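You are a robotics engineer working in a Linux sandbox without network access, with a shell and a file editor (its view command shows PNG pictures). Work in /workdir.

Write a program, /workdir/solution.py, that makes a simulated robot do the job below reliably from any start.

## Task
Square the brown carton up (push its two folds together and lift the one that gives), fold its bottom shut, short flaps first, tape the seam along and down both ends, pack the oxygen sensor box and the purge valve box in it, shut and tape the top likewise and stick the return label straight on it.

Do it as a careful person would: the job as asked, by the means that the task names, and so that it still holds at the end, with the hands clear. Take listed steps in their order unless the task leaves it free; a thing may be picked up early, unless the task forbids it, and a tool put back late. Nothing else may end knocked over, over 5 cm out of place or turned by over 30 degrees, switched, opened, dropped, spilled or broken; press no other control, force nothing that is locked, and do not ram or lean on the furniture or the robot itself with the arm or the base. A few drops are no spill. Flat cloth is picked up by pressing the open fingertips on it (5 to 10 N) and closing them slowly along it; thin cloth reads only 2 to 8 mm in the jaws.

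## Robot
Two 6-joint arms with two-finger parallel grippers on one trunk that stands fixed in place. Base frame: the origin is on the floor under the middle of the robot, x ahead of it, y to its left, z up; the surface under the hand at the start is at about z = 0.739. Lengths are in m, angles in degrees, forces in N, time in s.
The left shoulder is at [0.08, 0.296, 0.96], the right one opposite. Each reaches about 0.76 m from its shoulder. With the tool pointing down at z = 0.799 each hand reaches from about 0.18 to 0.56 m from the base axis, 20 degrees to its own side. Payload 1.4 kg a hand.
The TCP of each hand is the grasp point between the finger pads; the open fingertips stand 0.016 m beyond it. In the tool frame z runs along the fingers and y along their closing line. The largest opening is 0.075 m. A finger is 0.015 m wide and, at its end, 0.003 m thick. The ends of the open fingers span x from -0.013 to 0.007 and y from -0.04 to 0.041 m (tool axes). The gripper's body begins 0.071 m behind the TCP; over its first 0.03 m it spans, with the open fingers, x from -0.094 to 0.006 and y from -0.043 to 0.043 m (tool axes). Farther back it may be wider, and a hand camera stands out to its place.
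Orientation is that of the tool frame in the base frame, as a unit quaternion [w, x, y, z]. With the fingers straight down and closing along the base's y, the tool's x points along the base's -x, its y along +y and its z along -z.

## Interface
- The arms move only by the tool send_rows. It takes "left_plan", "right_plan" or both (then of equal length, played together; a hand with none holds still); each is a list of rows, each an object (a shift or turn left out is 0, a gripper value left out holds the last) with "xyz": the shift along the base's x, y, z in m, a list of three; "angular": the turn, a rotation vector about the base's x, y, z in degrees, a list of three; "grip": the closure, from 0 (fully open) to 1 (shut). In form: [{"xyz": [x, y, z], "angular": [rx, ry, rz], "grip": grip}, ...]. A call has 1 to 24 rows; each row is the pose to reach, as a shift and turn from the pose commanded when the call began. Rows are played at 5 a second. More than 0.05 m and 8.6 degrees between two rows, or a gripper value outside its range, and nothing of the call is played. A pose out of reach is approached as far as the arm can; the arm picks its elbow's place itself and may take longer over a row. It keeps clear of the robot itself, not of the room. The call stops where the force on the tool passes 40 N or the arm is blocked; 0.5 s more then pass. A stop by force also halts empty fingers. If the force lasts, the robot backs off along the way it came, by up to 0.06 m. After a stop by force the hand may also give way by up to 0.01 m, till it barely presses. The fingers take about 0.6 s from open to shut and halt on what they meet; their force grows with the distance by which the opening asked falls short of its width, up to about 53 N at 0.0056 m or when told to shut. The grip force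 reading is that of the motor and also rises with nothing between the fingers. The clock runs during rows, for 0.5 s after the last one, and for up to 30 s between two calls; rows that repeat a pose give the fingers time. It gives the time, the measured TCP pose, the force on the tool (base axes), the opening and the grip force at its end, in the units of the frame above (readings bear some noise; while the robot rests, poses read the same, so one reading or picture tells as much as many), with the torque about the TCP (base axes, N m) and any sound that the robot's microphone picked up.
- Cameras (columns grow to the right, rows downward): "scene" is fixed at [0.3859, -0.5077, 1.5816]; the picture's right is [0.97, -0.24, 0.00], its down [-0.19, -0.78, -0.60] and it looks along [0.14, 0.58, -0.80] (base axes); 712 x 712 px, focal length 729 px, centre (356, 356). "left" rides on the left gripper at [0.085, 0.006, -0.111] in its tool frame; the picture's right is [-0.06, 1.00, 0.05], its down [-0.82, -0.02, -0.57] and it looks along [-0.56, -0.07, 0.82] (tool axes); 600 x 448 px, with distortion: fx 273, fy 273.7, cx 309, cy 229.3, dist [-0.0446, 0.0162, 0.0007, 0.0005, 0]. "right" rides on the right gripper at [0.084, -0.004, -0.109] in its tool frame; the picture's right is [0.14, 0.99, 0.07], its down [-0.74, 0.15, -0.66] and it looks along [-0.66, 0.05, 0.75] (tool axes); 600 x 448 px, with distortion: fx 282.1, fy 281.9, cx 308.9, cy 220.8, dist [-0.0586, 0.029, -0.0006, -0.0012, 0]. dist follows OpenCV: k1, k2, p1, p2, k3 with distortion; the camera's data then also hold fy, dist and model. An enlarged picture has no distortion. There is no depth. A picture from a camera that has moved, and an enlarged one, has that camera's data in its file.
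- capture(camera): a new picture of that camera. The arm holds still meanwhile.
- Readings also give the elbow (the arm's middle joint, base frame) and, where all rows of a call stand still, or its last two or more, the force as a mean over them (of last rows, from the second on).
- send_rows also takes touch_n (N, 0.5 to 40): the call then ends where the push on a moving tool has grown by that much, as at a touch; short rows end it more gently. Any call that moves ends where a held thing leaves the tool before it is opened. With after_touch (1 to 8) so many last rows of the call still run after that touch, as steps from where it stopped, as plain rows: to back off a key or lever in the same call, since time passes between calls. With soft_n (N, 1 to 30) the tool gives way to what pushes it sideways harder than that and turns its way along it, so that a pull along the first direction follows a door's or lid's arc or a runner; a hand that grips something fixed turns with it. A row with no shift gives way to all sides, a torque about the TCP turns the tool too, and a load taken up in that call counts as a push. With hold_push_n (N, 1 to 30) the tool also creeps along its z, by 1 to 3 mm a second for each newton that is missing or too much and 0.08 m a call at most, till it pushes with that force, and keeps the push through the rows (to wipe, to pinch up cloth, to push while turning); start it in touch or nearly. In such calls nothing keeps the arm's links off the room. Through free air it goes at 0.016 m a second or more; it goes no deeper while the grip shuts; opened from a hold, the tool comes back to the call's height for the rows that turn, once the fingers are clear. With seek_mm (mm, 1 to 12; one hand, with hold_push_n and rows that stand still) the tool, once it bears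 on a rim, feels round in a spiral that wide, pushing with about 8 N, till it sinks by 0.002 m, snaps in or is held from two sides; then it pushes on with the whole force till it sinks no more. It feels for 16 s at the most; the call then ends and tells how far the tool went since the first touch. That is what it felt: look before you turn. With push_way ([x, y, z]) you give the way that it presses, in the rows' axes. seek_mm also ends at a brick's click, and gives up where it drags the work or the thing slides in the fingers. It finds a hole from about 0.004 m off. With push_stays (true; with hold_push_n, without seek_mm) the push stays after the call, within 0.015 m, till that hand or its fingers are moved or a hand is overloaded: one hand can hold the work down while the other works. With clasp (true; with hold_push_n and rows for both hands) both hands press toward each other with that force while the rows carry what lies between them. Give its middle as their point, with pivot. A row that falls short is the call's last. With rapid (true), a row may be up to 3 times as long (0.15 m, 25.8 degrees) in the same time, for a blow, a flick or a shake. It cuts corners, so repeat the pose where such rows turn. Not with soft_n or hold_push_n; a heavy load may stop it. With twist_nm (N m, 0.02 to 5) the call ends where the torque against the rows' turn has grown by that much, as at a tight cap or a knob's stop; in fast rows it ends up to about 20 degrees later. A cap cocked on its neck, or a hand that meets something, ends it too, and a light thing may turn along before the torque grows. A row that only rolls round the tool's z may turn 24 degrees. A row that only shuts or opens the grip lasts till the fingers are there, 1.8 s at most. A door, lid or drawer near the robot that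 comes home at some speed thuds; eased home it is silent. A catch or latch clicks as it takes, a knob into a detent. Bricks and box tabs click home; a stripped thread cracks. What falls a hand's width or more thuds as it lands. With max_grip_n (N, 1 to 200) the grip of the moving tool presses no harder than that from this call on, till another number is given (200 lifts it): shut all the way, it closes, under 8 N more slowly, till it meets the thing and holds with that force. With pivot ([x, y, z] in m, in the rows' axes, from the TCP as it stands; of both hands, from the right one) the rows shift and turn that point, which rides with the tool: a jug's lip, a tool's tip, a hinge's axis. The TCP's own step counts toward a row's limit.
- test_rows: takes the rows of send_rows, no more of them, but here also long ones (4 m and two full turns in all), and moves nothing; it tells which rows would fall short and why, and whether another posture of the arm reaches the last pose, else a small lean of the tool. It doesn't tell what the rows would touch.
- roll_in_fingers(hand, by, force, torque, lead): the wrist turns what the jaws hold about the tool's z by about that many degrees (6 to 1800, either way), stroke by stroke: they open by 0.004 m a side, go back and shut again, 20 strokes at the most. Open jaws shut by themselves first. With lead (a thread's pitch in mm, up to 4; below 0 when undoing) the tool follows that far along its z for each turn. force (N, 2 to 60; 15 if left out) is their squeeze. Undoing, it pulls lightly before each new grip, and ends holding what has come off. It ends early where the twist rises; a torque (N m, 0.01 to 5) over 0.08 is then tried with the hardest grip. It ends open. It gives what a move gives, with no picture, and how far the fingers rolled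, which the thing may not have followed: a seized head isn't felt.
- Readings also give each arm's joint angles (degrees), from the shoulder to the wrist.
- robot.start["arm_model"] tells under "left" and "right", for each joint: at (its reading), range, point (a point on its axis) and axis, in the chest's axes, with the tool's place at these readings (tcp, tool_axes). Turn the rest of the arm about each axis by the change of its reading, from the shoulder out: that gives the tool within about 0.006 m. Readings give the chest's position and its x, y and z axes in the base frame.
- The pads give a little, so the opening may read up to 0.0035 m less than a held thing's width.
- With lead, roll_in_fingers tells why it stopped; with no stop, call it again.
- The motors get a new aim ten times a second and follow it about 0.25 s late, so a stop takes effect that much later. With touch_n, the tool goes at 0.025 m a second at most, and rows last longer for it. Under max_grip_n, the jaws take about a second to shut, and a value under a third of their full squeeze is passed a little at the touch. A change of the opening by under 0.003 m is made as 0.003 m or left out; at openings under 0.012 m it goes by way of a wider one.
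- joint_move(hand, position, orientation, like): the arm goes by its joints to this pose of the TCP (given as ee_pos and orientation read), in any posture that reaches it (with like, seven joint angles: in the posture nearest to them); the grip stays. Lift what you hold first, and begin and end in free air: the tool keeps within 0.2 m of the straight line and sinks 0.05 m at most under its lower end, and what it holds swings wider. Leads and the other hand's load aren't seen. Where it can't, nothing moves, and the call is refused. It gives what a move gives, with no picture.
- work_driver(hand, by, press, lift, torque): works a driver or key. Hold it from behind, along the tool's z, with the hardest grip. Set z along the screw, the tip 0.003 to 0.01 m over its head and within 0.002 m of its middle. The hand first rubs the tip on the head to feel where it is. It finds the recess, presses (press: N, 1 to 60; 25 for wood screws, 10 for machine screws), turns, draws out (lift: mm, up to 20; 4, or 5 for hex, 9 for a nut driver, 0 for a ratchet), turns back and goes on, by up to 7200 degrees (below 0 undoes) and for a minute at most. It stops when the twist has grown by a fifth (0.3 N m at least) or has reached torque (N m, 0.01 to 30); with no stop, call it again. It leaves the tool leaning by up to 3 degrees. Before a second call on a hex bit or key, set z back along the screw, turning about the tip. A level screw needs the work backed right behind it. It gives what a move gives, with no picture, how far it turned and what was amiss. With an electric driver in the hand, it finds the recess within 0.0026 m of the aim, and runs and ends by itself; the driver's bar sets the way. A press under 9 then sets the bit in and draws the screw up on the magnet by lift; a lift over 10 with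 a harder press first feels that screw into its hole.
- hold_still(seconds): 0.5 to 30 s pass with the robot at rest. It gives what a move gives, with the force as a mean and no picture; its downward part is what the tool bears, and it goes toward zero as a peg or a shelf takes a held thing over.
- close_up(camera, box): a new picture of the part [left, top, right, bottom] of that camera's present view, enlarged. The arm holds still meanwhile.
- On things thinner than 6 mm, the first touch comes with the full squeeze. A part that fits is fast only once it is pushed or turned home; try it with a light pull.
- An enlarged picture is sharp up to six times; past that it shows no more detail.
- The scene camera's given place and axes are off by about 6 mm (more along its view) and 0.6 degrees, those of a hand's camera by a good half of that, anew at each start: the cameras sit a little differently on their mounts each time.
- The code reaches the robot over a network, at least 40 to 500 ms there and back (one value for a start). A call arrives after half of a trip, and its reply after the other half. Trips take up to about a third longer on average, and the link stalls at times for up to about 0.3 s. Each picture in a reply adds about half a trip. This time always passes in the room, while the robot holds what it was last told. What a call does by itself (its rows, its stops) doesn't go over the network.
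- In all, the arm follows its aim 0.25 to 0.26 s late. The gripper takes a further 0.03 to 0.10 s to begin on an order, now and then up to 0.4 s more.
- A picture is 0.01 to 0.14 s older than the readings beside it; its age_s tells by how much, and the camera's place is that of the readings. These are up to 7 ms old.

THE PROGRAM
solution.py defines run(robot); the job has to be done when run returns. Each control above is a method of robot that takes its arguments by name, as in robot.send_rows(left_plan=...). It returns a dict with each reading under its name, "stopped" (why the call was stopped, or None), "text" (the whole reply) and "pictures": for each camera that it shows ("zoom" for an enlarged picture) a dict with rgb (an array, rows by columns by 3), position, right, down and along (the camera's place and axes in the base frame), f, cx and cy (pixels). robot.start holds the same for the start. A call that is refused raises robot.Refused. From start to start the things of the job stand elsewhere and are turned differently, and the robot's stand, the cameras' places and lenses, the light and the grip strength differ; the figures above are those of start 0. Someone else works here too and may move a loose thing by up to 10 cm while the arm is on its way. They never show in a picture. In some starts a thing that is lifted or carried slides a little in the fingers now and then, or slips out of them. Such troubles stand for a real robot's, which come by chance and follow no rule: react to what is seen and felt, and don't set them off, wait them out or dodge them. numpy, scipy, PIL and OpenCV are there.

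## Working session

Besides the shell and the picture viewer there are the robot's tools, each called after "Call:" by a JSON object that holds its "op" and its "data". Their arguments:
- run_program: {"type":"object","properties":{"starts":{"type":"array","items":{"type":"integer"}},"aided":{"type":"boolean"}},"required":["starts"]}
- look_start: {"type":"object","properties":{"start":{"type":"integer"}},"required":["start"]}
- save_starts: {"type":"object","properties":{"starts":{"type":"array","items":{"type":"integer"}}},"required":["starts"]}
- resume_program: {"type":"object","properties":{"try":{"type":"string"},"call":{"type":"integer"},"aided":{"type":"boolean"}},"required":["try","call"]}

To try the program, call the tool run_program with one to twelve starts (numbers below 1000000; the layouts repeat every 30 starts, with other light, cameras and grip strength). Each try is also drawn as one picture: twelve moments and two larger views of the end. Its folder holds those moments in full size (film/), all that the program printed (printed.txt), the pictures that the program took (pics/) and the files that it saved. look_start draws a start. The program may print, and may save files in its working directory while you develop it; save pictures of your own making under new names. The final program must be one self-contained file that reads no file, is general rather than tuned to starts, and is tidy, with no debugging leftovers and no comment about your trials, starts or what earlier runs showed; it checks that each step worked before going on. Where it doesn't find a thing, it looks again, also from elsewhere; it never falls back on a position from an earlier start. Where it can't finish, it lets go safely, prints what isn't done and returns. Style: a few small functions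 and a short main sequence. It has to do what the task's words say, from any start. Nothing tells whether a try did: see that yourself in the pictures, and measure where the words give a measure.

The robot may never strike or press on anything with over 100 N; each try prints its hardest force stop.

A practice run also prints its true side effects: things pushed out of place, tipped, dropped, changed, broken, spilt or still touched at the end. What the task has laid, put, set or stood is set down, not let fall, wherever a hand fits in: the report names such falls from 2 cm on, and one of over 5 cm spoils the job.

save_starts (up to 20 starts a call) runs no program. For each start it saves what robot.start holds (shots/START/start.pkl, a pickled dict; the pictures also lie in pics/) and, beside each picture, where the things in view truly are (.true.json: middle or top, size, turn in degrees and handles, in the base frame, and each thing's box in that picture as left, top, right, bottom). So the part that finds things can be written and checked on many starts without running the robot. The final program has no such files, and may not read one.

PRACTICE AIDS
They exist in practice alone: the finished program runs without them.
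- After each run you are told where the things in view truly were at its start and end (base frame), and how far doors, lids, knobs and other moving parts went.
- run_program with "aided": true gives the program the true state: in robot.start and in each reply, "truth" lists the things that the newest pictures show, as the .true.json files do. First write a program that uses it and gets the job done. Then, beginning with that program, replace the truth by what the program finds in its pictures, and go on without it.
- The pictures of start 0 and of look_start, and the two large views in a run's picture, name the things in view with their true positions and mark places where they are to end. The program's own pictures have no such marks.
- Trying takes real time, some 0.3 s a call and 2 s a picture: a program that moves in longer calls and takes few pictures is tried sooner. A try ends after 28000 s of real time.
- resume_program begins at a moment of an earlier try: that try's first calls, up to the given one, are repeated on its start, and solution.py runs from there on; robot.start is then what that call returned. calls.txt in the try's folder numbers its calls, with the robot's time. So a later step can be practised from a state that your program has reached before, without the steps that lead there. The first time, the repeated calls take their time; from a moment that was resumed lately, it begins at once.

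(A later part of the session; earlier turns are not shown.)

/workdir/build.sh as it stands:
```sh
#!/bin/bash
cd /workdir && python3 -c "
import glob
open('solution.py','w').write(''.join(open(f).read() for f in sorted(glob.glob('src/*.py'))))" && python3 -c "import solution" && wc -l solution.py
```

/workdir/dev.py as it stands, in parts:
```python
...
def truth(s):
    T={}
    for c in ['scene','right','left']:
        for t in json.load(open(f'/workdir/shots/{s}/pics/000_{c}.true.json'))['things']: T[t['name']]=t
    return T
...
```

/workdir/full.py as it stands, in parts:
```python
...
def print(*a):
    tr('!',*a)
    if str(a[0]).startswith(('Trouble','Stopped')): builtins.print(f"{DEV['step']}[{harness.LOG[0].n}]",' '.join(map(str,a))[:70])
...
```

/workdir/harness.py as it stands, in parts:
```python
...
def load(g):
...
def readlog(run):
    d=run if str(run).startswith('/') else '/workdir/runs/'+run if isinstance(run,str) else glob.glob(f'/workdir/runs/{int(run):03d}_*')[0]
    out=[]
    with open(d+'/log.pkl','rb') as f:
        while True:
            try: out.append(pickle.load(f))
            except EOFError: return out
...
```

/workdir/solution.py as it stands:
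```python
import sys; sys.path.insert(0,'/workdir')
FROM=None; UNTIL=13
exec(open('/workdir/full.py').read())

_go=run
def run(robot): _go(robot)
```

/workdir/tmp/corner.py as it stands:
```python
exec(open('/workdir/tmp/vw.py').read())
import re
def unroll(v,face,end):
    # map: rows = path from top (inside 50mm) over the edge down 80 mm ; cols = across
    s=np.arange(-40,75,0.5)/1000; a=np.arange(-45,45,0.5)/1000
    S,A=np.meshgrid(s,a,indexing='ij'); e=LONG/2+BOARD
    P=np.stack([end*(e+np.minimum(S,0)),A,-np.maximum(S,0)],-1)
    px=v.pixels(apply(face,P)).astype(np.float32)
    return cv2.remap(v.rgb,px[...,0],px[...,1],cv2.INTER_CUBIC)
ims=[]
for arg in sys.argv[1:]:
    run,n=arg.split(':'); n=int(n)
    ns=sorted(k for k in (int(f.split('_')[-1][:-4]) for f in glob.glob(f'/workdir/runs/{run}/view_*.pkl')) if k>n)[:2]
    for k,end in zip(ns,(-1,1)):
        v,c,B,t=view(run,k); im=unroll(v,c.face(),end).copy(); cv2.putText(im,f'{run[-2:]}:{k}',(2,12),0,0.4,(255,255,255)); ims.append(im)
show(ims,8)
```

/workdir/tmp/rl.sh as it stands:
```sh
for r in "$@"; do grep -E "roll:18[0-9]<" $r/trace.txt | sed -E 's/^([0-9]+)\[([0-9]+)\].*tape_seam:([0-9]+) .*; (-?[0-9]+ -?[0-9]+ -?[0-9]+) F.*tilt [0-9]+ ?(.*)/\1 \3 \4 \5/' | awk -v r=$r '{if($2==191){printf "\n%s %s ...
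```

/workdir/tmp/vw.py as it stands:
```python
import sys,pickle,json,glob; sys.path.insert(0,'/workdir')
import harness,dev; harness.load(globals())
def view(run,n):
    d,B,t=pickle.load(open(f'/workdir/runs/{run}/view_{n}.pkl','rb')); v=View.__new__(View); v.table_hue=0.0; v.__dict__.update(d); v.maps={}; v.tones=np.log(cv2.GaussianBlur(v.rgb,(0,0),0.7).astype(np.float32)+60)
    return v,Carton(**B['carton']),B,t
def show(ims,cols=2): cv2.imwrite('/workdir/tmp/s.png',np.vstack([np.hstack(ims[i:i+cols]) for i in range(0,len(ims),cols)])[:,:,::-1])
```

```bash
cd /workdir && bash tmp/rl.sh runs/150_* | cut -c1-110; python3 tmp/tp.py runs/150_* > tmp/o.txt; cut -c1-75 tmp/o.txt; sed -i 's/show(ims,8)/show(ims+[0*ims[0]]*(-len(ims)%12),12)/' tmp/corner.py; python3 tmp/corner.py $(awk '{print $1":"$3}' tmp/o.txt)
```

```text
100 5: . . r [1 1 0 r] . . r r r r rr . . [1 1 2 r] [2 1 3 r] [-2 6 1 S] . . 
100 10: . . r [3 1 0 r] . . r r r r rr . . [1 0 1 r] [1 -1 2 r] [-2 5 -2 S] . . 
101 5: . . r [2 1 0 r] . . r r r r rr . . [3 -8 4 r] [3 -7 3 r] [1 -2 1 S] . . 
101 10: . . r [2 1 2 r] . . r r r r rr . . [1 -2 0 r] [1 -3 0 r] [-3 1 -1 S] . . 
93 5: . . r [2 -1 0 r] . . r r r r rr . . [1 0 0 r] [2 -1 2 r] [0 -1 1 S] . . 
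93 10: . . r [4 1 2 r] . . r r r r rr . . [0 2 1 r] [0 2 0 r] [-3 6 0 S] . . 
94 5: . . r [2 -2 1 r] . . r r r r rr . . [4 1 3 r] [4 1 4 r] [-1 4 -1 S] . . 
94 10: . . r [4 1 3 r] . . r r r r rr . . [2 2 2 r] [2 1 2 r] [-2 5 0 S] . . 
95 5: . . r [2 0 -1 r] . r . r r r rr . . [1 -3 0 r] [1 -3 2 r] [-1 1 -1 S] . . 
95 10: . . r [3 -2 0 r] . . r r r r rr . . [1 -3 -1 r] [1 -3 -1 r] [-2 0 -3 S] . . 
96 5: . . r [0 -2 -2 r] . . r r r r rr . . [3 -2 2 r] [3 -5 3 r] [0 0 -1 S] . . 
96 10: . . r [2 3 1 r] . . r r r r rr . . [2 -1 2 r] [2 -1 1 r] [-2 2 -2 S] . . 
97 5: . . r [1 -1 1 r] . . r r r r rr . . [0 -3 1 r] [1 -2 1 r] [-1 2 0 S] . . 
97 10: . . r [1 -1 -1 r] . . r r r r rr . . [0 -2 -1 r] [0 -1 -1 r] [-2 3 -2 S] . . 
98 5: . . r [3 -3 1 r] . . r r r r rr . . [3 0 3 r] [1 0 3 r] [0 4 1 S] . . 
98 10: . . r [4 -1 2 r] . . r r r r rr . . [1 3 1 r] [1 1 2 r] [-2 5 -2 S] . . 
99 5: . . r [1 -2 0 r] . . r r r r rr . . [2 -2 1 r] [2 -2 1 r] [0 0 -1 S] . . 
99 10: . r . [1 1 2 r] . . r r r r rr . . [2 -1 1 r] [2 -2 1 r] [-2 3 -2 S] . . 
150_start100 5 275 ###############    0.86|hhhhhhh#####hhh### 0.59
150_start100 10 535 ###############    0.84|hhhhhhhhh###hhh### 0.69
150_start101 5 264 ####hhhhhhhh###hhh 0.76|hh##########hhh### 0.40
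150_start101 10 521 #####...#######    0.74|hhhhh#######hhh### 0.64
150_start93 5 255 ###############    0.83|############   ### 0.48
150_start93 10 508 ###############    0.84|hhhhhhhh####hhh### 0.65
150_start94 5 270 ###############    0.83|hhh#########hhh### 0.62
150_start94 10 534 ###############    0.82|############   ### 0.71
150_start95 5 260 ###############    0.87|hh##########hhh### 0.55
150_start95 10 511 ###############    0.77|############hhh### 0.62
150_start96 5 265 ##hhhhhhhhhh###hhh 0.75|hhhh########hhh### 0.45|#########
150_start96 10 519 ###############    0.85|############   ### 0.74
150_start97 5 280 ####hhhhhhhh###hhh 0.76|hhh#########hhh### 0.49
150_start97 10 538 ###############    0.85|hhhh########hhh### 0.65
150_start98 5 311 ###############    0.73|h###########hhh### 0.61
150_start98 10 588 ###############    0.79|############   ### 0.59
150_start99 5 287 ###############    0.86|hh##########hhh### 0.60
150_start99 10 551 ##########hh###    0.84|############   ### 0.73
```

View /workdir/tmp/s.png

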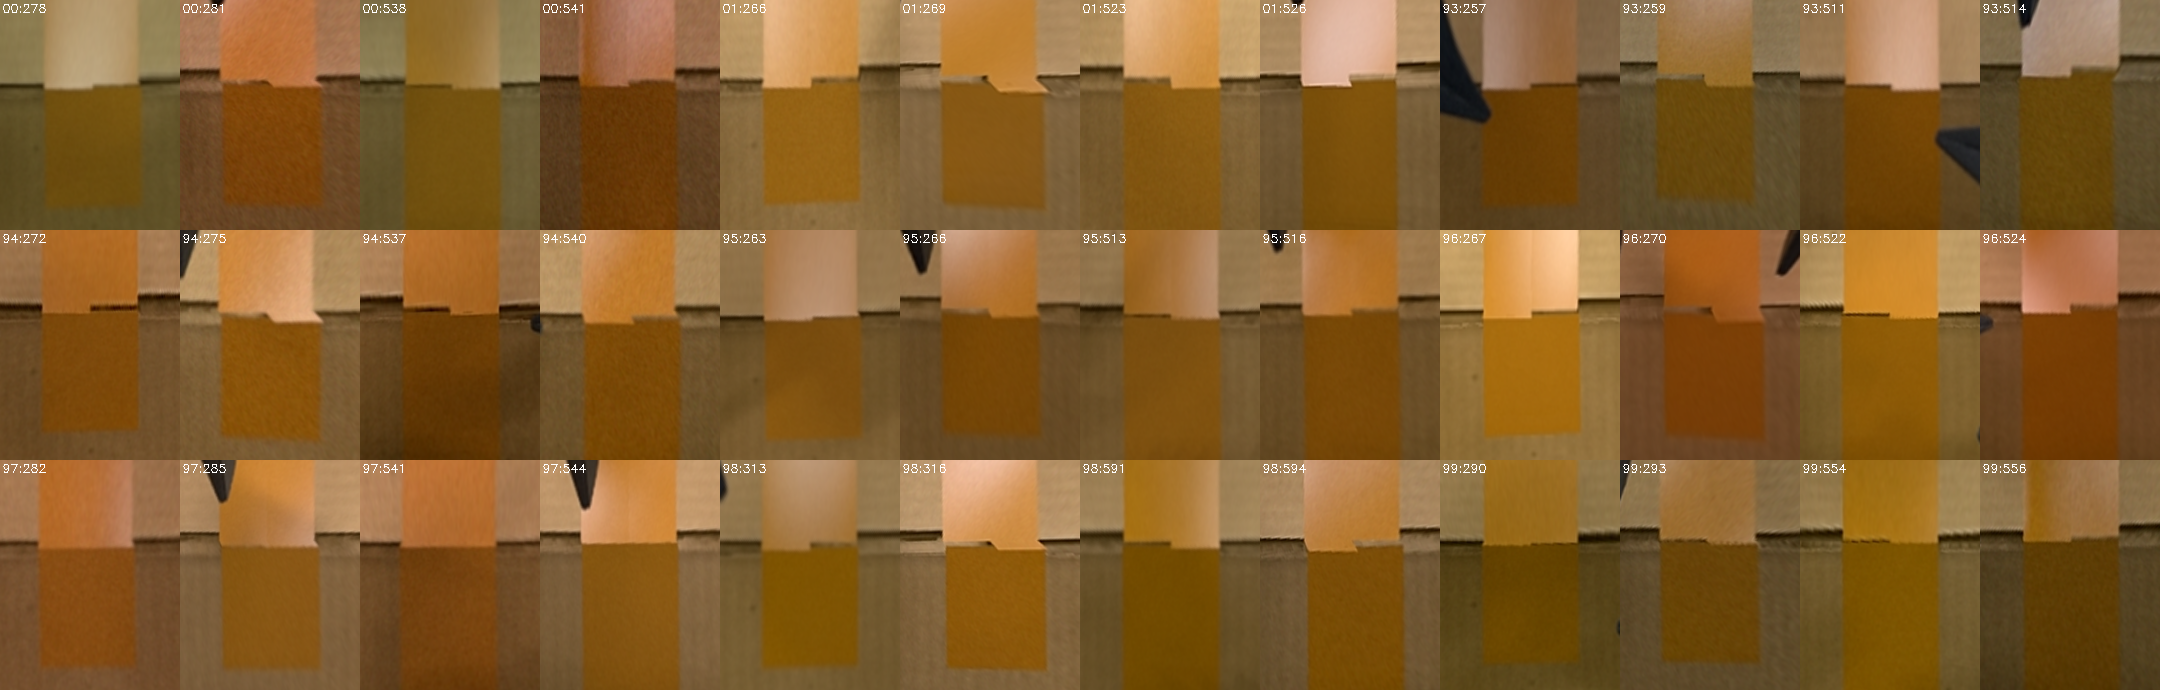

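Call:
{"op": "run_program", "data": {"starts": [102,103,104,105,106,107,108,109], "aided": true}}

```text
start 102: the program ran to its end; ended at 1360 s after 574 calls; force stops 0; side effects: none; picture: runs/151_start102/film.png
truly, at the start (base frame, m): brown carton middle [0.463, -0.114, 0.745], turned -104.0 degrees; oxygen sensor box middle [0.356, 0.121, 0.762], turned 65.0 degrees; brown carton inside top [0.42, -0.103, 0.832], turned -104.0 degrees; purge valve box middle [0.338, 0.24, 0.765], turned -164.0 degrees; return label middle [0.56, 0.15, 0.819], turned -88.0 degrees; brown carton front bottom flap middle [0.372, -0.092, 0.745], turned to 0.0 degrees (shut 90.0, open 0.0); brown carton back bottom flap middle [0.332, -0.257, 0.755], turned to 0.0 degrees (shut 90.0, open 0.0); brown carton left bottom flap middle [0.384, -0.058, 0.752], turned to 0.0 degrees (shut 90.0, open 0.0); brown carton right bottom flap middle [0.328, -0.292, 0.748], turned to -0.0 degrees (shut 90.0, open 0.0); brown carton back wall middle [0.423, -0.279, 0.755], turned to 178.0 degrees (shut 90.0, open 0.0); brown carton left wall middle [0.472, -0.08, 0.752], turned to 2.0 degrees (shut 90.0, open 0.0); brown carton right wall middle [0.415, -0.313, 0.748], turned to 2.0 degrees (shut 90.0, open 0.0); label feeder middle [0.586, 0.151, 0.781], turned -88.0 degrees; brown carton front top flap middle [0.555, -0.136, 0.745], turned to 0.0 degrees (shut 90.0, open 0.0); brown carton back top flap middle [0.514, -0.301, 0.755], turned to 0.0 degrees (shut 90.0, open 0.0); brown carton left top flap middle [0.559, -0.101, 0.752], turned to 0.0 degrees (shut 90.0, open 0.0)
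truly, at the end (base frame, m): brown carton middle [0.486, -0.04, 0.796], turned -57.0 degrees; return label middle [0.453, -0.071, 0.849], turned -147.0 degrees; brown carton right top flap middle [0.456, -0.157, 0.839], turned to 95.2 degrees (shut 90.0, open 0.0); brown carton back top flap middle [0.38, -0.117, 0.846], turned to 90.3 degrees (shut 90.0, open 0.0); brown carton back wall middle [0.344, -0.14, 0.796], turned to 92.3 degrees (shut 90.0, open 0.0); red tape gun middle [0.478, -0.523, 0.772], turned -38.0 degrees; brown carton right wall middle [0.481, -0.193, 0.796], turned to 87.7 degrees (shut 90.0, open 0.0); brown carton front top flap middle [0.449, -0.064, 0.846], turned to 90.3 degrees (shut 90.0, open 0.0); brown carton left top flap middle [0.373, -0.023, 0.84], turned to 93.9 degrees (shut 90.0, open 0.0); label feeder middle [0.586, 0.151, 0.781], turned -88.0 degrees
truly, parts that move: brown carton front bottom flap turns from 90 (shut) to 0 (open) degrees: 0 at the start, -2.8 to 90.4 on the way, 90 at the end; brown carton back bottom flap turns from 90 (shut) to 0 (open) degrees: 0 at the start, -6.5 to 90.4 on the way, 90 at the end; brown carton left bottom flap turns from 90 (shut) to 0 (open) degrees: 0 at the start, 0 to 161.5 on the way, 92.2 at the end; brown carton right bottom flap turns from 90 (shut) to 0 (open) degrees: -0 at the start, -0.1 to 157.2 on the way, 89.9 at the end; brown carton back wall turns from 90 (shut) to 0 (open) degrees: 178 at the start, 45 to 178 on the way, 92.3 at the end; brown carton left wall turns from 90 (shut) to 0 (open) degrees: 2 at the start, 2 to 135 on the way, 87.7 at the end; brown carton right wall turns from 90 (shut) to 0 (open) degrees: 2 at the start, 2 to 135 on the way, 87.7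 at the end; brown carton front top flap turns from 90 (shut) to 0 (open) degrees: 0 at the start, -50.5 to 90.4 on the way, 90.3 at the end
calls 574 1564 s real

start 103: the program ran to its end; ended at 1355 s after 583 calls; force stops 0; side effects: none; picture: runs/151_start103/film.png
truly, at the start (base frame, m): brown carton middle [0.509, -0.089, 0.745], turned -84.0 degrees; oxygen sensor box middle [0.38, 0.187, 0.761], turned -126.0 degrees; brown carton inside top [0.465, -0.094, 0.832], turned -84.0 degrees; purge valve box middle [0.512, 0.249, 0.763], turned -8.0 degrees; return label middle [0.613, 0.155, 0.819], turned -86.0 degrees; brown carton left bottom flap middle [0.416, -0.064, 0.752], turned to 0.0 degrees (shut 90.0, open 0.0); brown carton front bottom flap middle [0.416, -0.099, 0.745], turned to 0.0 degrees (shut 90.0, open 0.0); brown carton back bottom flap middle [0.435, -0.268, 0.755], turned to 0.0 degrees (shut 90.0, open 0.0); brown carton left wall middle [0.506, -0.054, 0.752], turned to 2.0 degrees (shut 90.0, open 0.0); brown carton right bottom flap middle [0.443, -0.302, 0.748], turned to -0.0 degrees (shut 90.0, open 0.0); brown carton back wall middle [0.529, -0.257, 0.755], turned to 178.0 degrees (shut 90.0, open 0.0); label feeder middle [0.639, 0.157, 0.781], turned -86.0 degrees; brown carton left top flap middle [0.595, -0.044, 0.752], turned to 0.0 degrees (shut 90.0, open 0.0); brown carton right wall middle [0.532, -0.293, 0.748], turned to 2.0 degrees (shut 90.0, open 0.0); brown carton front top flap middle [0.603, -0.078, 0.745], turned to 0.0 degrees (shut 90.0, open 0.0)
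truly, at the end (base frame, m): brown carton middle [0.489, -0.034, 0.796], turned -55.0 degrees; return label middle [0.458, -0.064, 0.848], turned -144.0 degrees; brown carton right top flap middle [0.463, -0.152, 0.84], turned to 92.9 degrees (shut 90.0, open 0.0); brown carton back top flap middle [0.385, -0.114, 0.846], turned to 90.2 degrees (shut 90.0, open 0.0); brown carton back wall middle [0.35, -0.138, 0.796], turned to 92.1 degrees (shut 90.0, open 0.0); brown carton right wall middle [0.489, -0.187, 0.796], turned to 87.9 degrees (shut 90.0, open 0.0); red tape gun middle [0.583, -0.511, 0.772], turned 23.0 degrees; brown carton front top flap middle [0.454, -0.059, 0.846], turned to 90.4 degrees (shut 90.0, open 0.0); brown carton left top flap middle [0.376, -0.021, 0.838], turned to 95.6 degrees (shut 90.0, open 0.0)
truly, parts that move: brown carton left bottom flap turns from 90 (shut) to 0 (open) degrees: 0 at the start, 0 to 159.5 on the way, 91.1 at the end; brown carton front bottom flap turns from 90 (shut) to 0 (open) degrees: 0 at the start, -4.1 to 90.4 on the way, 90 at the end; brown carton back bottom flap turns from 90 (shut) to 0 (open) degrees: 0 at the start, -6.2 to 90.4 on the way, 90 at the end; brown carton left wall turns from 90 (shut) to 0 (open) degrees: 2 at the start, 2 to 135 on the way, 87.9 at the end; brown carton right bottom flap turns from 90 (shut) to 0 (open) degrees: -0 at the start, -0 to 156.4 on the way, 89.7 at the end; brown carton back wall turns from 90 (shut) to 0 (open) degrees: 178 at the start, 45 to 178 on the way, 92.1 at the end; brown carton left top flap turns from 90 (shut) to 0 (open) degrees: 0 at the start, 0 to 159.3 on the way, 95.6 at the end; brown carton right wall turns from 90 (shut) to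 0 (open) degrees: 2 at the start, 2 to 135 on the way, 87.9 at the end
calls 583 1563 s real

start 104: the program ran to its end; ended at 1369 s after 596 calls; force stops 0; side effects: none; picture: runs/151_start104/film.png
truly, at the start (base frame, m): brown carton middle [0.369, -0.229, 0.737], turned -82.0 degrees; oxygen sensor box middle [0.351, -0.006, 0.754], turned -41.0 degrees; brown carton inside top [0.324, -0.235, 0.824], turned -82.0 degrees; purge valve box middle [0.347, 0.118, 0.758], turned -25.0 degrees; return label middle [0.475, 0.109, 0.81], turned -82.0 degrees; brown carton front bottom flap middle [0.276, -0.241, 0.737], turned to 0.0 degrees (shut 90.0, open 0.0); brown carton left bottom flap middle [0.275, -0.206, 0.744], turned to 0.0 degrees (shut 90.0, open 0.0); brown carton left wall middle [0.364, -0.194, 0.744], turned to 2.0 degrees (shut 90.0, open 0.0); brown carton back wall middle [0.391, -0.397, 0.747], turned to 178.0 degrees (shut 90.0, open 0.0); brown carton back bottom flap middle [0.298, -0.41, 0.747], turned to 0.0 degrees (shut 90.0, open 0.0); brown carton left top flap middle [0.453, -0.182, 0.744], turned to 0.0 degrees (shut 90.0, open 0.0); brown carton front top flap middle [0.462, -0.216, 0.737], turned to 0.0 degrees (shut 90.0, open 0.0); brown carton right bottom flap middle [0.307, -0.444, 0.74], turned to -0.0 degrees (shut 90.0, open 0.0); brown carton right wall middle [0.396, -0.432, 0.74], turned to 2.0 degrees (shut 90.0, open 0.0); label feeder middle [0.501, 0.113, 0.773], turned -82.0 degrees; brown carton back top flap middle [0.484, -0.384, 0.747], turned to 0.0 degrees (shut 90.0, open 0.0)
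truly, at the end (base frame, m): brown carton middle [0.481, -0.064, 0.787], turned -59.0 degrees; return label middle [0.443, -0.092, 0.84], turned -149.0 degrees; brown carton right top flap middle [0.446, -0.178, 0.831], turned to 94.4 degrees (shut 90.0, open 0.0); brown carton back top flap middle [0.37, -0.134, 0.838], turned to 90.3 degrees (shut 90.0, open 0.0); brown carton right wall middle [0.469, -0.215, 0.788], turned to 88.7 degrees (shut 90.0, open 0.0); brown carton back wall middle [0.333, -0.156, 0.788], turned to 91.3 degrees (shut 90.0, open 0.0); red tape gun middle [0.452, -0.63, 0.764], turned 54.0 degrees; brown carton front top flap middle [0.444, -0.086, 0.838], turned to 90.4 degrees (shut 90.0, open 0.0); brown carton left top flap middle [0.368, -0.042, 0.831], turned to 95.0 degrees (shut 90.0, open 0.0); label feeder middle [0.501, 0.113, 0.773], turned -82.0 degrees
truly, parts that move: brown carton front bottom flap turns from 90 (shut) to 0 (open) degrees: 0 at the start, -3.1 to 90.6 on the way, 90 at the end; brown carton left bottom flap turns from 90 (shut) to 0 (open) degrees: 0 at the start, 0 to 164.2 on the way, 93.9 at the end; brown carton left wall turns from 90 (shut) to 0 (open) degrees: 2 at the start, 2 to 135 on the way, 88.7 at the end; brown carton back wall turns from 90 (shut) to 0 (open) degrees: 178 at the start, 45 to 178 on the way, 91.3 at the end; brown carton back bottom flap turns from 90 (shut) to 0 (open) degrees: 0 at the start, -4.5 to 90.5 on the way, 90 at the end; brown carton left top flap turns from 90 (shut) to 0 (open) degrees: 0 at the start, 0 to 158.3 on the way, 95 at the end; brown carton front top flap turns from 90 (shut) to 0 (open) degrees: 0 at the start, -50.9 to 90.5 on the way, 90.4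 at the end; brown carton right bottom flap turns from 90 (shut) to 0 (open) degrees: -0 at the start, -0 to 157 on the way, 90.1 at the end
calls 596 1585 s real

start 105: the program ran to its end; ended at 1507 s after 579 calls; force stops 0; side effects: none; picture: runs/151_start105/film.png
truly, at the start (base frame, m): brown carton middle [0.438, -0.138, 0.736], turned -101.0 degrees; oxygen sensor box middle [0.516, 0.062, 0.752], turned -79.0 degrees; brown carton inside top [0.394, -0.129, 0.822], turned -101.0 degrees; purge valve box middle [0.51, 0.274, 0.755], turned -134.0 degrees; return label middle [0.66, 0.144, 0.809], turned -92.0 degrees; brown carton left bottom flap middle [0.357, -0.086, 0.742], turned to 0.0 degrees (shut 90.0, open 0.0); brown carton front bottom flap middle [0.346, -0.119, 0.736], turned to 0.0 degrees (shut 90.0, open 0.0); brown carton left wall middle [0.445, -0.103, 0.742], turned to 2.0 degrees (shut 90.0, open 0.0); brown carton back bottom flap middle [0.313, -0.286, 0.745], turned to 0.0 degrees (shut 90.0, open 0.0); brown carton back wall middle [0.405, -0.304, 0.745], turned to 178.0 degrees (shut 90.0, open 0.0); brown carton right bottom flap middle [0.31, -0.321, 0.739], turned to -0.0 degrees (shut 90.0, open 0.0); brown carton left top flap middle [0.533, -0.121, 0.742], turned to 0.0 degrees (shut 90.0, open 0.0); brown carton front top flap middle [0.53, -0.156, 0.736], turned to 0.0 degrees (shut 90.0, open 0.0); brown carton right wall middle [0.398, -0.339, 0.739], turned to 2.0 degrees (shut 90.0, open 0.0); brown carton back top flap middle [0.497, -0.323, 0.745], turned to 0.0 degrees (shut 90.0, open 0.0); brown carton right top flap middle [0.487, -0.356, 0.739], turned to -0.0 degrees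 (shut 90.0, open 0.0)
truly, at the end (base frame, m): brown carton middle [0.492, -0.024, 0.786], turned -54.0 degrees; return label middle [0.464, -0.054, 0.839], turned -144.0 degrees; brown carton right top flap middle [0.469, -0.142, 0.83], turned to 94.3 degrees (shut 90.0, open 0.0); brown carton back top flap middle [0.39, -0.106, 0.837], turned to 90.2 degrees (shut 90.0, open 0.0); brown carton back wall middle [0.355, -0.132, 0.786], turned to 92.2 degrees (shut 90.0, open 0.0); red tape gun middle [0.486, -0.572, 0.763], turned 53.0 degrees; brown carton right wall middle [0.496, -0.176, 0.786], turned to 87.8 degrees (shut 90.0, open 0.0); brown carton front top flap middle [0.457, -0.05, 0.837], turned to 90.4 degrees (shut 90.0, open 0.0); brown carton left top flap middle [0.378, -0.013, 0.827], turned to 97.6 degrees (shut 90.0, open 0.0)
truly, parts that move: brown carton left bottom flap turns from 90 (shut) to 0 (open) degrees: 0 at the start, 0 to 160 on the way, 91.9 at the end; brown carton front bottom flap turns from 90 (shut) to 0 (open) degrees: 0 at the start, -2.8 to 90.4 on the way, 90 at the end; brown carton left wall turns from 90 (shut) to 0 (open) degrees: 2 at the start, 2 to 135 on the way, 87.8 at the end; brown carton back bottom flap turns from 90 (shut) to 0 (open) degrees: 0 at the start, -4 to 90.4 on the way, 90 at the end; brown carton back wall turns from 90 (shut) to 0 (open) degrees: 178 at the start, 45 to 178 on the way, 92.2 at the end; brown carton right bottom flap turns from 90 (shut) to 0 (open) degrees: -0 at the start, -0 to 155.6 on the way, 89.7 at the end; brown carton left top flap turns from 90 (shut) to 0 (open) degrees: 0 at the start, 0 to 161.6 on the way, 97.6 at the end; brown carton front top flap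 turns from 90 (shut) to 0 (open) degrees: 0 at the start, -50.2 to 90.5 on the way, 90.4 at the end
calls 579 1710 s real

start 106: the program ran to its end; ended at 1578 s after 633 calls; force stops 0; side effects: none; picture: runs/151_start106/film.png
truly, at the start (base frame, m): brown carton middle [0.414, -0.117, 0.745], turned -79.0 degrees; oxygen sensor box middle [0.334, 0.272, 0.76], turned 105.0 degrees; brown carton inside top [0.37, -0.125, 0.832], turned -79.0 degrees; purge valve box middle [0.339, 0.112, 0.763], turned -79.0 degrees; return label middle [0.539, 0.187, 0.819], turned -70.0 degrees; brown carton left bottom flap middle [0.319, -0.099, 0.752], turned to 0.0 degrees (shut 90.0, open 0.0); brown carton front bottom flap middle [0.322, -0.134, 0.745], turned to 0.0 degrees (shut 90.0, open 0.0); brown carton left wall middle [0.408, -0.082, 0.752], turned to 2.0 degrees (shut 90.0, open 0.0); brown carton left top flap middle [0.496, -0.066, 0.752], turned to 0.0 degrees (shut 90.0, open 0.0); brown carton back bottom flap middle [0.353, -0.301, 0.755], turned to 0.0 degrees (shut 90.0, open 0.0); brown carton front top flap middle [0.506, -0.099, 0.745], turned to 0.0 degrees (shut 90.0, open 0.0); brown carton back wall middle [0.446, -0.284, 0.755], turned to 178.0 degrees (shut 90.0, open 0.0); brown carton right bottom flap middle [0.364, -0.335, 0.748], turned to -0.0 degrees (shut 90.0, open 0.0); label feeder middle [0.563, 0.196, 0.781], turned -70.0 degrees; brown carton right wall middle [0.452, -0.318, 0.748], turned to 2.0 degrees (shut 90.0, open 0.0); brown carton back top flap middle [0.538, -0.266, 0.755], turned to 0.0 degrees (shut 90.0, open 0.0)
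truly, at the end (base frame, m): brown carton middle [0.485, -0.04, 0.796], turned -59.0 degrees; return label middle [0.452, -0.065, 0.848], turned -147.0 degrees; brown carton right top flap middle [0.453, -0.155, 0.84], turned to 92.8 degrees (shut 90.0, open 0.0); brown carton back top flap middle [0.376, -0.112, 0.846], turned to 90.3 degrees (shut 90.0, open 0.0); brown carton back wall middle [0.339, -0.134, 0.796], turned to 91.4 degrees (shut 90.0, open 0.0); brown carton right wall middle [0.476, -0.191, 0.796], turned to 88.6 degrees (shut 90.0, open 0.0); red tape gun middle [0.509, -0.501, 0.772], turned 54.0 degrees; brown carton front top flap middle [0.448, -0.063, 0.846], turned to 90.4 degrees (shut 90.0, open 0.0); label feeder middle [0.563, 0.196, 0.781], turned -70.0 degrees; brown carton left top flap middle [0.372, -0.02, 0.839], turned to 95.0 degrees (shut 90.0, open 0.0); brown carton left wall middle [0.348, 0.017, 0.796], turned to 88.6 degrees (shut 90.0, open 0.0)
truly, parts that move: brown carton left bottom flap turns from 90 (shut) to 0 (open) degrees: 0 at the start, -0.2 to 160.3 on the way, 91.2 at the end; brown carton front bottom flap turns from 90 (shut) to 0 (open) degrees: 0 at the start, -2.8 to 90.5 on the way, 90 at the end; brown carton left wall turns from 90 (shut) to 0 (open) degrees: 2 at the start, 2 to 135 on the way, 88.6 at the end; brown carton left top flap turns from 90 (shut) to 0 (open) degrees: 0 at the start, -0.4 to 158.3 on the way, 95 at the end; brown carton back bottom flap turns from 90 (shut) to 0 (open) degrees: 0 at the start, -4.8 to 90.5 on the way, 90 at the end; brown carton front top flap turns from 90 (shut) to 0 (open) degrees: 0 at the start, -50.9 to 90.5 on the way, 90.4 at the end; brown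 carton back wall turns from 90 (shut) to 0 (open) degrees: 178 at the start, 45 to 178 on the way, 91.4 at the end; brown carton right bottom flap turns from 90 (shut) to 0 (open) degrees: -0 at the start, -0 to 157.3 on the way, 89.9 at the end
7[330] Trouble: stopped in row 8 (left hand): the held thing left the tool
calls 633 1783 s real

start 107: the program ran to its end; ended at 1447 s after 584 calls; force stops 0; side effects: none; picture: runs/151_start107/film.png
truly, at the start (base frame, m): brown carton middle [0.479, -0.044, 0.752], turned -67.0 degrees; oxygen sensor box middle [0.46, 0.179, 0.767], turned -119.0 degrees; brown carton inside top [0.438, -0.061, 0.838], turned -67.0 degrees; purge valve box middle [0.343, 0.233, 0.77], turned -115.0 degrees; return label middle [0.583, 0.189, 0.825], turned -91.0 degrees; brown carton left bottom flap middle [0.382, -0.046, 0.759], turned to 0.0 degrees (shut 90.0, open 0.0); brown carton front bottom flap middle [0.392, -0.08, 0.752], turned to 0.0 degrees (shut 90.0, open 0.0); brown carton back bottom flap middle [0.458, -0.236, 0.761], turned to 0.0 degrees (shut 90.0, open 0.0); brown carton left wall middle [0.465, -0.011, 0.759], turned to 2.0 degrees (shut 90.0, open 0.0); brown carton right bottom flap middle [0.475, -0.267, 0.755], turned to -0.0 degrees (shut 90.0, open 0.0); brown carton back wall middle [0.544, -0.2, 0.761], turned to 178.0 degrees (shut 90.0, open 0.0); label feeder middle [0.609, 0.189, 0.787], turned -91.0 degrees; brown carton left top flap middle [0.548, 0.024, 0.759], turned to 0.0 degrees (shut 90.0, open 0.0); brown carton right wall middle [0.558, -0.233, 0.755], turned to 2.0 degrees (shut 90.0, open 0.0); brown carton front top flap middle [0.565, -0.007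, 0.752], turned to 0.0 degrees (shut 90.0, open 0.0); brown carton back top flap middle [0.631, -0.164, 0.761], turned to 0.0 degrees (shut 90.0, open 0.0)
truly, at the end (base frame, m): brown carton middle [0.489, -0.035, 0.802], turned -57.0 degrees; return label middle [0.458, -0.064, 0.855], turned -146.0 degrees; brown carton right top flap middle [0.46, -0.152, 0.845], turned to 94.9 degrees (shut 90.0, open 0.0); brown carton back top flap middle [0.384, -0.112, 0.853], turned to 90.3 degrees (shut 90.0, open 0.0); brown carton back wall middle [0.348, -0.136, 0.802], turned to 92.3 degrees (shut 90.0, open 0.0); brown carton right wall middle [0.485, -0.187, 0.802], turned to 87.7 degrees (shut 90.0, open 0.0); brown carton front top flap middle [0.453, -0.059, 0.853], turned to 90.4 degrees (shut 90.0, open 0.0); brown carton left top flap middle [0.376, -0.019, 0.846], turned to 94.2 degrees (shut 90.0, open 0.0); red tape gun middle [0.615, -0.479, 0.779], turned 31.0 degrees; label feeder middle [0.609, 0.189, 0.787], turned -91.0 degrees; brown carton left wall middle [0.351, 0.016, 0.802], turned to 87.7 degrees (shut 90.0, open 0.0)
truly, parts that move: brown carton left bottom flap turns from 90 (shut) to 0 (open) degrees: 0 at the start, -0.4 to 158 on the way, 90.9 at the end; brown carton front bottom flap turns from 90 (shut) to 0 (open) degrees: 0 at the start, -2.6 to 90.4 on the way, 90 at the end; brown carton back bottom flap turns from 90 (shut) to 0 (open) degrees: 0 at the start, -4.5 to 90.4 on the way, 90 at the end; brown carton left wall turns from 90 (shut) to 0 (open) degrees: 2 at the start, 2 to 135 on the way, 87.7 at the end; brown carton right bottom flap turns from 90 (shut) to 0 (open) degrees: -0 at the start, -0 to 158.1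 on the way, 90.9 at the end; brown carton back wall turns from 90 (shut) to 0 (open) degrees: 178 at the start, 45 to 178 on the way, 92.3 at the end; brown carton left top flap turns from 90 (shut) to 0 (open) degrees: 0 at the start, -0.7 to 157.3 on the way, 94.2 at the end; brown carton right wall turns from 90 (shut) to 0 (open) degrees: 2 at the start, 2 to 135 on the way, 87.7 at the end
calls 584 1653 s real

start 108: the program ran to its end; ended at 1482 s after 638 calls; force stops 0; side effects: none; picture: runs/151_start108/film.png
truly, at the start (base frame, m): brown carton middle [0.405, -0.146, 0.739], turned -97.0 degrees; oxygen sensor box middle [0.511, 0.16, 0.754], turned -89.0 degrees; brown carton inside top [0.361, -0.141, 0.826], turned -97.0 degrees; purge valve box middle [0.424, 0.206, 0.757], turned -94.0 degrees; return label middle [0.633, 0.066, 0.812], turned -65.0 degrees; brown carton left bottom flap middle [0.32, -0.1, 0.746], turned to 0.0 degrees (shut 90.0, open 0.0); brown carton front bottom flap middle [0.312, -0.135, 0.739], turned to 0.0 degrees (shut 90.0, open 0.0); brown carton left wall middle [0.409, -0.111, 0.746], turned to 2.0 degrees (shut 90.0, open 0.0); brown carton back bottom flap middle [0.292, -0.303, 0.749], turned to 0.0 degrees (shut 90.0, open 0.0); brown carton back wall middle [0.385, -0.315, 0.749], turned to 178.0 degrees (shut 90.0, open 0.0); brown carton left top flap middle [0.499, -0.122, 0.746], turned to 0.0 degrees (shut 90.0, open 0.0); brown carton front top flap middle [0.498, -0.157, 0.739], turned to 0.0 degrees (shut 90.0, open 0.0); brown carton back top flap middle [0.478, -0.326, 0.749], turned to 0.0 degrees (shut 90.0, open 0.0)
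truly, at the end (base frame, m): brown carton middle [0.48, -0.049, 0.789], turned -58.0 degrees; return label middle [0.436, -0.07, 0.842], turned -148.0 degrees; brown carton right top flap middle [0.448, -0.163, 0.834], turned to 92.9 degrees (shut 90.0, open 0.0); brown carton back top flap middle [0.371, -0.121, 0.84], turned to 90.3 degrees (shut 90.0, open 0.0); brown carton back wall middle [0.334, -0.143, 0.79], turned to 91.3 degrees (shut 90.0, open 0.0); brown carton right wall middle [0.471, -0.2, 0.79], turned to 88.7 degrees (shut 90.0, open 0.0); red tape gun middle [0.475, -0.567, 0.766], turned 31.0 degrees; brown carton front top flap middle [0.443, -0.071, 0.84], turned to 90.5 degrees (shut 90.0, open 0.0); brown carton left top flap middle [0.366, -0.028, 0.832], turned to 96.3 degrees (shut 90.0, open 0.0)
truly, parts that move: brown carton left bottom flap turns from 90 (shut) to 0 (open) degrees: 0 at the start, 0 to 163.1 on the way, 93.5 at the end; brown carton front bottom flap turns from 90 (shut) to 0 (open) degrees: 0 at the start, -1 to 90.6 on the way, 90 at the end; brown carton left wall turns from 90 (shut) to 0 (open) degrees: 2 at the start, 2 to 135 on the way, 88.7 at the end; brown carton back bottom flap turns from 90 (shut) to 0 (open) degrees: 0 at the start, -4.2 to 90.5 on the way, 90 at the end; brown carton back wall turns from 90 (shut) to 0 (open) degrees: 178 at the start, 45 to 178 on the way, 91.3 at the end; brown carton left top flap turns from 90 (shut) to 0 (open) degrees: 0 at the start, 0 to 160.7 on the way, 96.3 at the end; brown carton front top flap turns from 90 (shut) to 0 (open) degrees: 0 at the start, -50.3 to 90.5 on the way, 90.5 at the end; brown carton back top flap turns from 90 (shut) to 0 (open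) degrees: 0 at the start, -50.9 to 90.4 on the way, 90.3 at the end
1[31] Trouble: stopped in row 3 (right hand): the held thing left the tool
8[378] Trouble: stopped in row 1 (left hand): the held thing left the tool
calls 638 1694 s real

start 109: the program ran to its end; ended at 1569 s after 597 calls; force stops 0; side effects: none; picture: runs/151_start109/film.png
truly, at the start (base frame, m): brown carton middle [0.497, -0.099, 0.738], turned -108.0 degrees; oxygen sensor box middle [0.369, 0.163, 0.753], turned -83.0 degrees; brown carton inside top [0.455, -0.084, 0.825], turned -108.0 degrees; purge valve box middle [0.498, 0.159, 0.756], turned -30.0 degrees; return label middle [0.617, 0.115, 0.812], turned -90.0 degrees; brown carton back bottom flap middle [0.354, -0.23, 0.748], turned to 0.0 degrees (shut 90.0, open 0.0); brown carton right bottom flap middle [0.347, -0.265, 0.741], turned to -0.0 degrees (shut 90.0, open 0.0); brown carton back wall middle [0.443, -0.26, 0.748], turned to 178.0 degrees (shut 90.0, open 0.0); brown carton front bottom flap middle [0.408, -0.069, 0.738], turned to 0.0 degrees (shut 90.0, open 0.0); brown carton left bottom flap middle [0.423, -0.037, 0.745], turned to 0.0 degrees (shut 90.0, open 0.0); brown carton right wall middle [0.432, -0.293, 0.741], turned to 2.0 degrees (shut 90.0, open 0.0); brown carton left wall middle [0.508, -0.065, 0.745], turned to 2.0 degrees (shut 90.0, open 0.0); brown carton back top flap middle [0.532, -0.29, 0.748], turned to 0.0 degrees (shut 90.0, open 0.0); brown carton right top flap middle [0.518, -0.322, 0.741], turned to -0.0 degrees (shut 90.0, open 0.0); brown carton front top flap middle [0.586, -0.128, 0.738], turned to 0.0 degrees (shut 90.0, open 0.0); brown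 carton left top flap middle [0.594, -0.094, 0.745], turned to 0.0 degrees (shut 90.0, open 0.0)
truly, at the end (base frame, m): brown carton middle [0.485, -0.036, 0.789], turned -57.0 degrees; return label middle [0.453, -0.067, 0.841], turned -146.0 degrees; brown carton right top flap middle [0.457, -0.153, 0.831], turned to 96.1 degrees (shut 90.0, open 0.0); brown carton back top flap middle [0.38, -0.113, 0.839], turned to 90.3 degrees (shut 90.0, open 0.0); brown carton back wall middle [0.344, -0.137, 0.789], turned to 92.2 degrees (shut 90.0, open 0.0); brown carton right wall middle [0.482, -0.188, 0.789], turned to 87.8 degrees (shut 90.0, open 0.0); red tape gun middle [0.535, -0.546, 0.765], turned 21.0 degrees; brown carton front top flap middle [0.449, -0.059, 0.839], turned to 90.4 degrees (shut 90.0, open 0.0); brown carton left top flap middle [0.372, -0.02, 0.831], turned to 95.6 degrees (shut 90.0, open 0.0)
truly, parts that move: brown carton back bottom flap turns from 90 (shut) to 0 (open) degrees: 0 at the start, -4.1 to 90.4 on the way, 90 at the end; brown carton right bottom flap turns from 90 (shut) to 0 (open) degrees: -0 at the start, -0 to 156.6 on the way, 89.9 at the end; brown carton back wall turns from 90 (shut) to 0 (open) degrees: 178 at the start, 45 to 178 on the way, 92.2 at the end; brown carton front bottom flap turns from 90 (shut) to 0 (open) degrees: 0 at the start, -3 to 90.4 on the way, 90 at the end; brown carton left bottom flap turns from 90 (shut) to 0 (open) degrees: 0 at the start, 0 to 161.4 on the way, 92.6 at the end; brown carton right wall turns from 90 (shut) to 0 (open) degrees: 2 at the start, 2 to 135 on the way, 87.8 at the end; brown carton left wall turns from 90 (shut) to 0 (open) degrees: 2 at the start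, 2 to 135 on the way, 87.8 at the end; brown carton back top flap turns from 90 (shut) to 0 (open) degrees: 0 at the start, -50.6 to 90.4 on the way, 90.3 at the end
calls 597 1731 s real
```

```bash
cd /workdir && bash tmp/rl.sh runs/151_* | cut -c1-100; cat > tmp/inside.py <<'E'
import sys,os; sys.path.insert(0,'/workdir')
import harness,numpy as np,pickle
for run in sys.argv[1:]:
    run=os.path.basename(run); n9=pickle.load(open(f'/workdir/runs/{run}/step_9.pkl','rb'))[0]; T={}
    for l in harness.readlog(run):
        t=l['reply'].get('truth')
        if t and l['n']<=n9+3: T.update({x['name']:x for x in (t['things'] if isinstance(t,dict) else t)})
    mid=(np.array(T['brown carton']['centre'])+T['brown carton back wall']['centre'])/2
    print(run[9:],*[((np.array(T[k]['centre'])-mid)*1000).round().astype(int).tolist()+[T[k]['tilt']] for k in('oxygen sensor box','purge valve box')],end='; ')
E
python3 tmp/inside.py runs/151_* runs/150_*
```

```text
102 5: . . r [0 0 1 r] . . r r r r rr . . [3 -5 2 r] [3 -5 2 r] [1 -1 0 S] . . 
102 10: . . r [1 0 2 r] . . r r r r rr . . [1 0 3 r] [3 0 2 r] [-2 4 -1 S] . . 
103 5: . . r [1 -1 -1 r] . . r r r r rr . . [2 -2 1 r] [2 -6 1 r] [-1 -2 -1 S] . . 
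103 10: . . r [-1 1 1 r] . . r r r r rr . . [0 -1 0 r] [0 -1 0 r] [-2 2 -2 S] . . 
104 5: . . r [-1 0 -1 r] . . r r r r rr . . [2 -4 0 r] [1 -4 0 r] [0 0 0 S] . . 
104 10: . . r [-1 3 0 r] . . r r r r rr . . [0 0 -1 r] [-1 -1 -1 r] [-2 4 -1 SrS] . . 
105 5: . . r [0 0 -3 r] . r . r r r rr . . [0 -8 2 r] [0 -8 3 r] [1 -3 1 S] . . 
105 10: . . r [0 2 2 r] . . r r r r rr . . [-1 -4 -1 r] [-1 -4 0 r] [-2 2 -2 S] . . 
106 5: . . r [3 -3 0 r] . . r r r r rr . . [2 -4 1 r] [1 -4 1 r] [0 0 0 S] . . 
106 10: . . r [3 0 2 r] . . r r r r rr . . [1 -4 0 r] [1 -4 0 r] [-2 0 -1 S] . . 
107 5: . . r [1 -1 -4 r] . . r r r r rr . . [1 -6 0 r] [2 -3 3 r] [1 -1 1 S] . . 
107 10: . . r [4 -1 -1 r] . . r r r r rr . . [0 -5 0 r] [0 -3 0 r] [1 1 -2 SrS] . . 
108 5: . . r [1 -1 -1 r] . . r r r r rr . . [2 -2 1 r] [3 -2 2 r] [-1 3 -2 S] . . 
108 10: . . r [3 1 1 r] . . r r r r rr . . [3 -1 3 r] [4 -2 2 r] [-2 1 -2 S] . . 
109 5: . . r [-1 0 -1 r] . . r r r r rr . . [1 -1 1 r] [3 0 1 r] [-1 3 -1 S] . . 
109 10: . . r [1 1 1 r] . . r r r r rr . . [1 1 0 r] [1 0 1 r] [-3 4 -2 S] . . 
102 [11, 9, 13, 0] [10, 9, -27, 0]; 103 [1, 5, 8, 0] [11, 8, -29, 0]; 104 [6, 6, 16, 0] [13, 11, -25, 0]; 105 [4, 7, 11, 0] [12, 13, -28, 0]; 106 [7, 4, 7, 0] [17, 9, -29, 0]; 107 [6, 5, 10, 0] [15, 7, -28, 0]; 108 [8, 7, 8, 0] [15, 10, -28, 0]; 109 [2, 5, 8, 0] [11, 8, -29, 0]; 100 [2, 3, 15, 0] [15, 9, -26, 0]; 101 [3, 6, 9, 0] [15, 12, -29, 0]; 93 [6, 6, 10, 0] [15, 14, -28, 0]; 94 [5, 6, 13, 0] [13, 10, -27, 0]; 95 [9, 4, 10, 0] [19, 7, -28, 0]; 96 [6, 6, 9, 0] [13, 10, -28, 0]; 97 [4, 6, 12, 0] [14, 11, -27, 0]; 98 [5, 5, 15, 0] [14, 10, -26, 0]; 99 [8, 7, 17, 0] [11, 10, -25, 0]; 
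```

```bash
cd /workdir && ./build.sh && awk 'length>120' solution.py | wc -l; grep -nE "open\(|pickle|truth|note\(\"|DEV|TODO" solution.py; grep -n "^import\|^from" solution.py; python3 -m pyflakes solution.py 2>&1 | head -3; cp solution.py tmp/solution_built_151.py
```

```text
2225 solution.py
0
6:from contextlib import suppress
8:import cv2
9:import numpy as np
10:from scipy.optimize import least_squares
11:from scipy.spatial.transform import Rotation
python3.13: No module named pyflakes
```

```bash
cd /workdir && sed -n 1,5p solution.py; sed -n '/^def pack/,$p' src/k_pack.py; grep -n '"""' src/k_pack.py; ls tmp/*leaf* pics/*leaf* 2>/dev/null | head; python3 - <<'E'
import dev
T=dev.truth(0)
for k in('oxygen sensor box','purge valve box','brown carton inside'): print(T.get(k))
E
```

```text
"""Squares a flat carton up, shuts and tapes its bottom, packs two boxes, shuts and tapes its top and labels it.

Poses and frames are 4 x 4 matrices in the base frame. A block is a frame with half sizes, a ball a middle with a
radius. Lengths are in m, angles in degrees and forces in N. The main sequence is at the end of the file.
"""
def pack(bench, name):
    """Stacks the boxes crosswise in the middle, where the short flaps can swing past them.
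    The long flaps are spread first, to make room for the hand."""
    if bench.carton.flaps[BACK] > -18:
        crease(bench, -52, bench.spots.packing, left=BACK, right=FRONT)
    if bench.carton.flaps[BACK] > -18:
        raise Failed("the long flaps do not stay spread")
    half, upper = bench.things[name][1], name == "blue"
    height = half[2] + 2 * bench.things["green"][1][2] * upper
    place = bench.carton.face() @ pose((0, 0.01 if upper else 0.02, 0.003 - DEEP + height), rot(Z, 90))
    bench.withdraw("right")
    if plan_box_grasp(bench, name, place)[2] > 1.5:
        set_aside(bench, name)
    for _ in range(2):
        move_box(bench, name, place, bench.level + DEEP + FLAP + 0.035 + half[2] - place[2, 3])
        bench.find(name, "left", [bench.look("left", place[:3, 3], Z, 0.33)])
        if close_to(bench.things[name][0], place, 0.012, 8):
            return
    raise Failed(f"the {NAMES[name]} does not lie right in the carton")
17:    """A grasp of a box that suits both where it is and where it is to go: the hand's poses on it, here and there,
18:    and how awkward they are."""
37:    """Poses that lift the hand out of a narrow place, leaning as the arm's reach asks."""
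52:    """Takes a box and sets it down at a place, coming from that height over it."""
72:    """Moves a box to a free place, from which the hand can take it as it must for packing.
73:    It leaves such a place beside it for a box that is to follow."""
90:    """Sets boxes aside that lie where the carton needs room, the leftmost first."""
98:    """Stacks the boxes crosswise in the middle, where the short flaps can swing past them.
99:    The long flaps are spread first, to make room for the hand."""
{'name': 'oxygen sensor box', 'centre': [0.473, 0.309, 0.757], 'size': [0.122, 0.043, 0.037], 'yaw': 55.0, 'tilt': 0, 'foot_top_z': [0.739, 0.776], 'box': [322, 190, 392, 250]}
{'name': 'purge valve box', 'centre': [0.351, 0.18, 0.76], 'size': [0.087, 0.051, 0.043], 'yaw': -25.0, 'tilt': 0, 'foot_top_z': [0.739, 0.782], 'box': [243, 117, 298, 194]}
{'name': 'brown carton inside', 'top': [0.42, -0.001, 0.827], 'size': [0.228, 0.158], 'yaw': -92.0}
```

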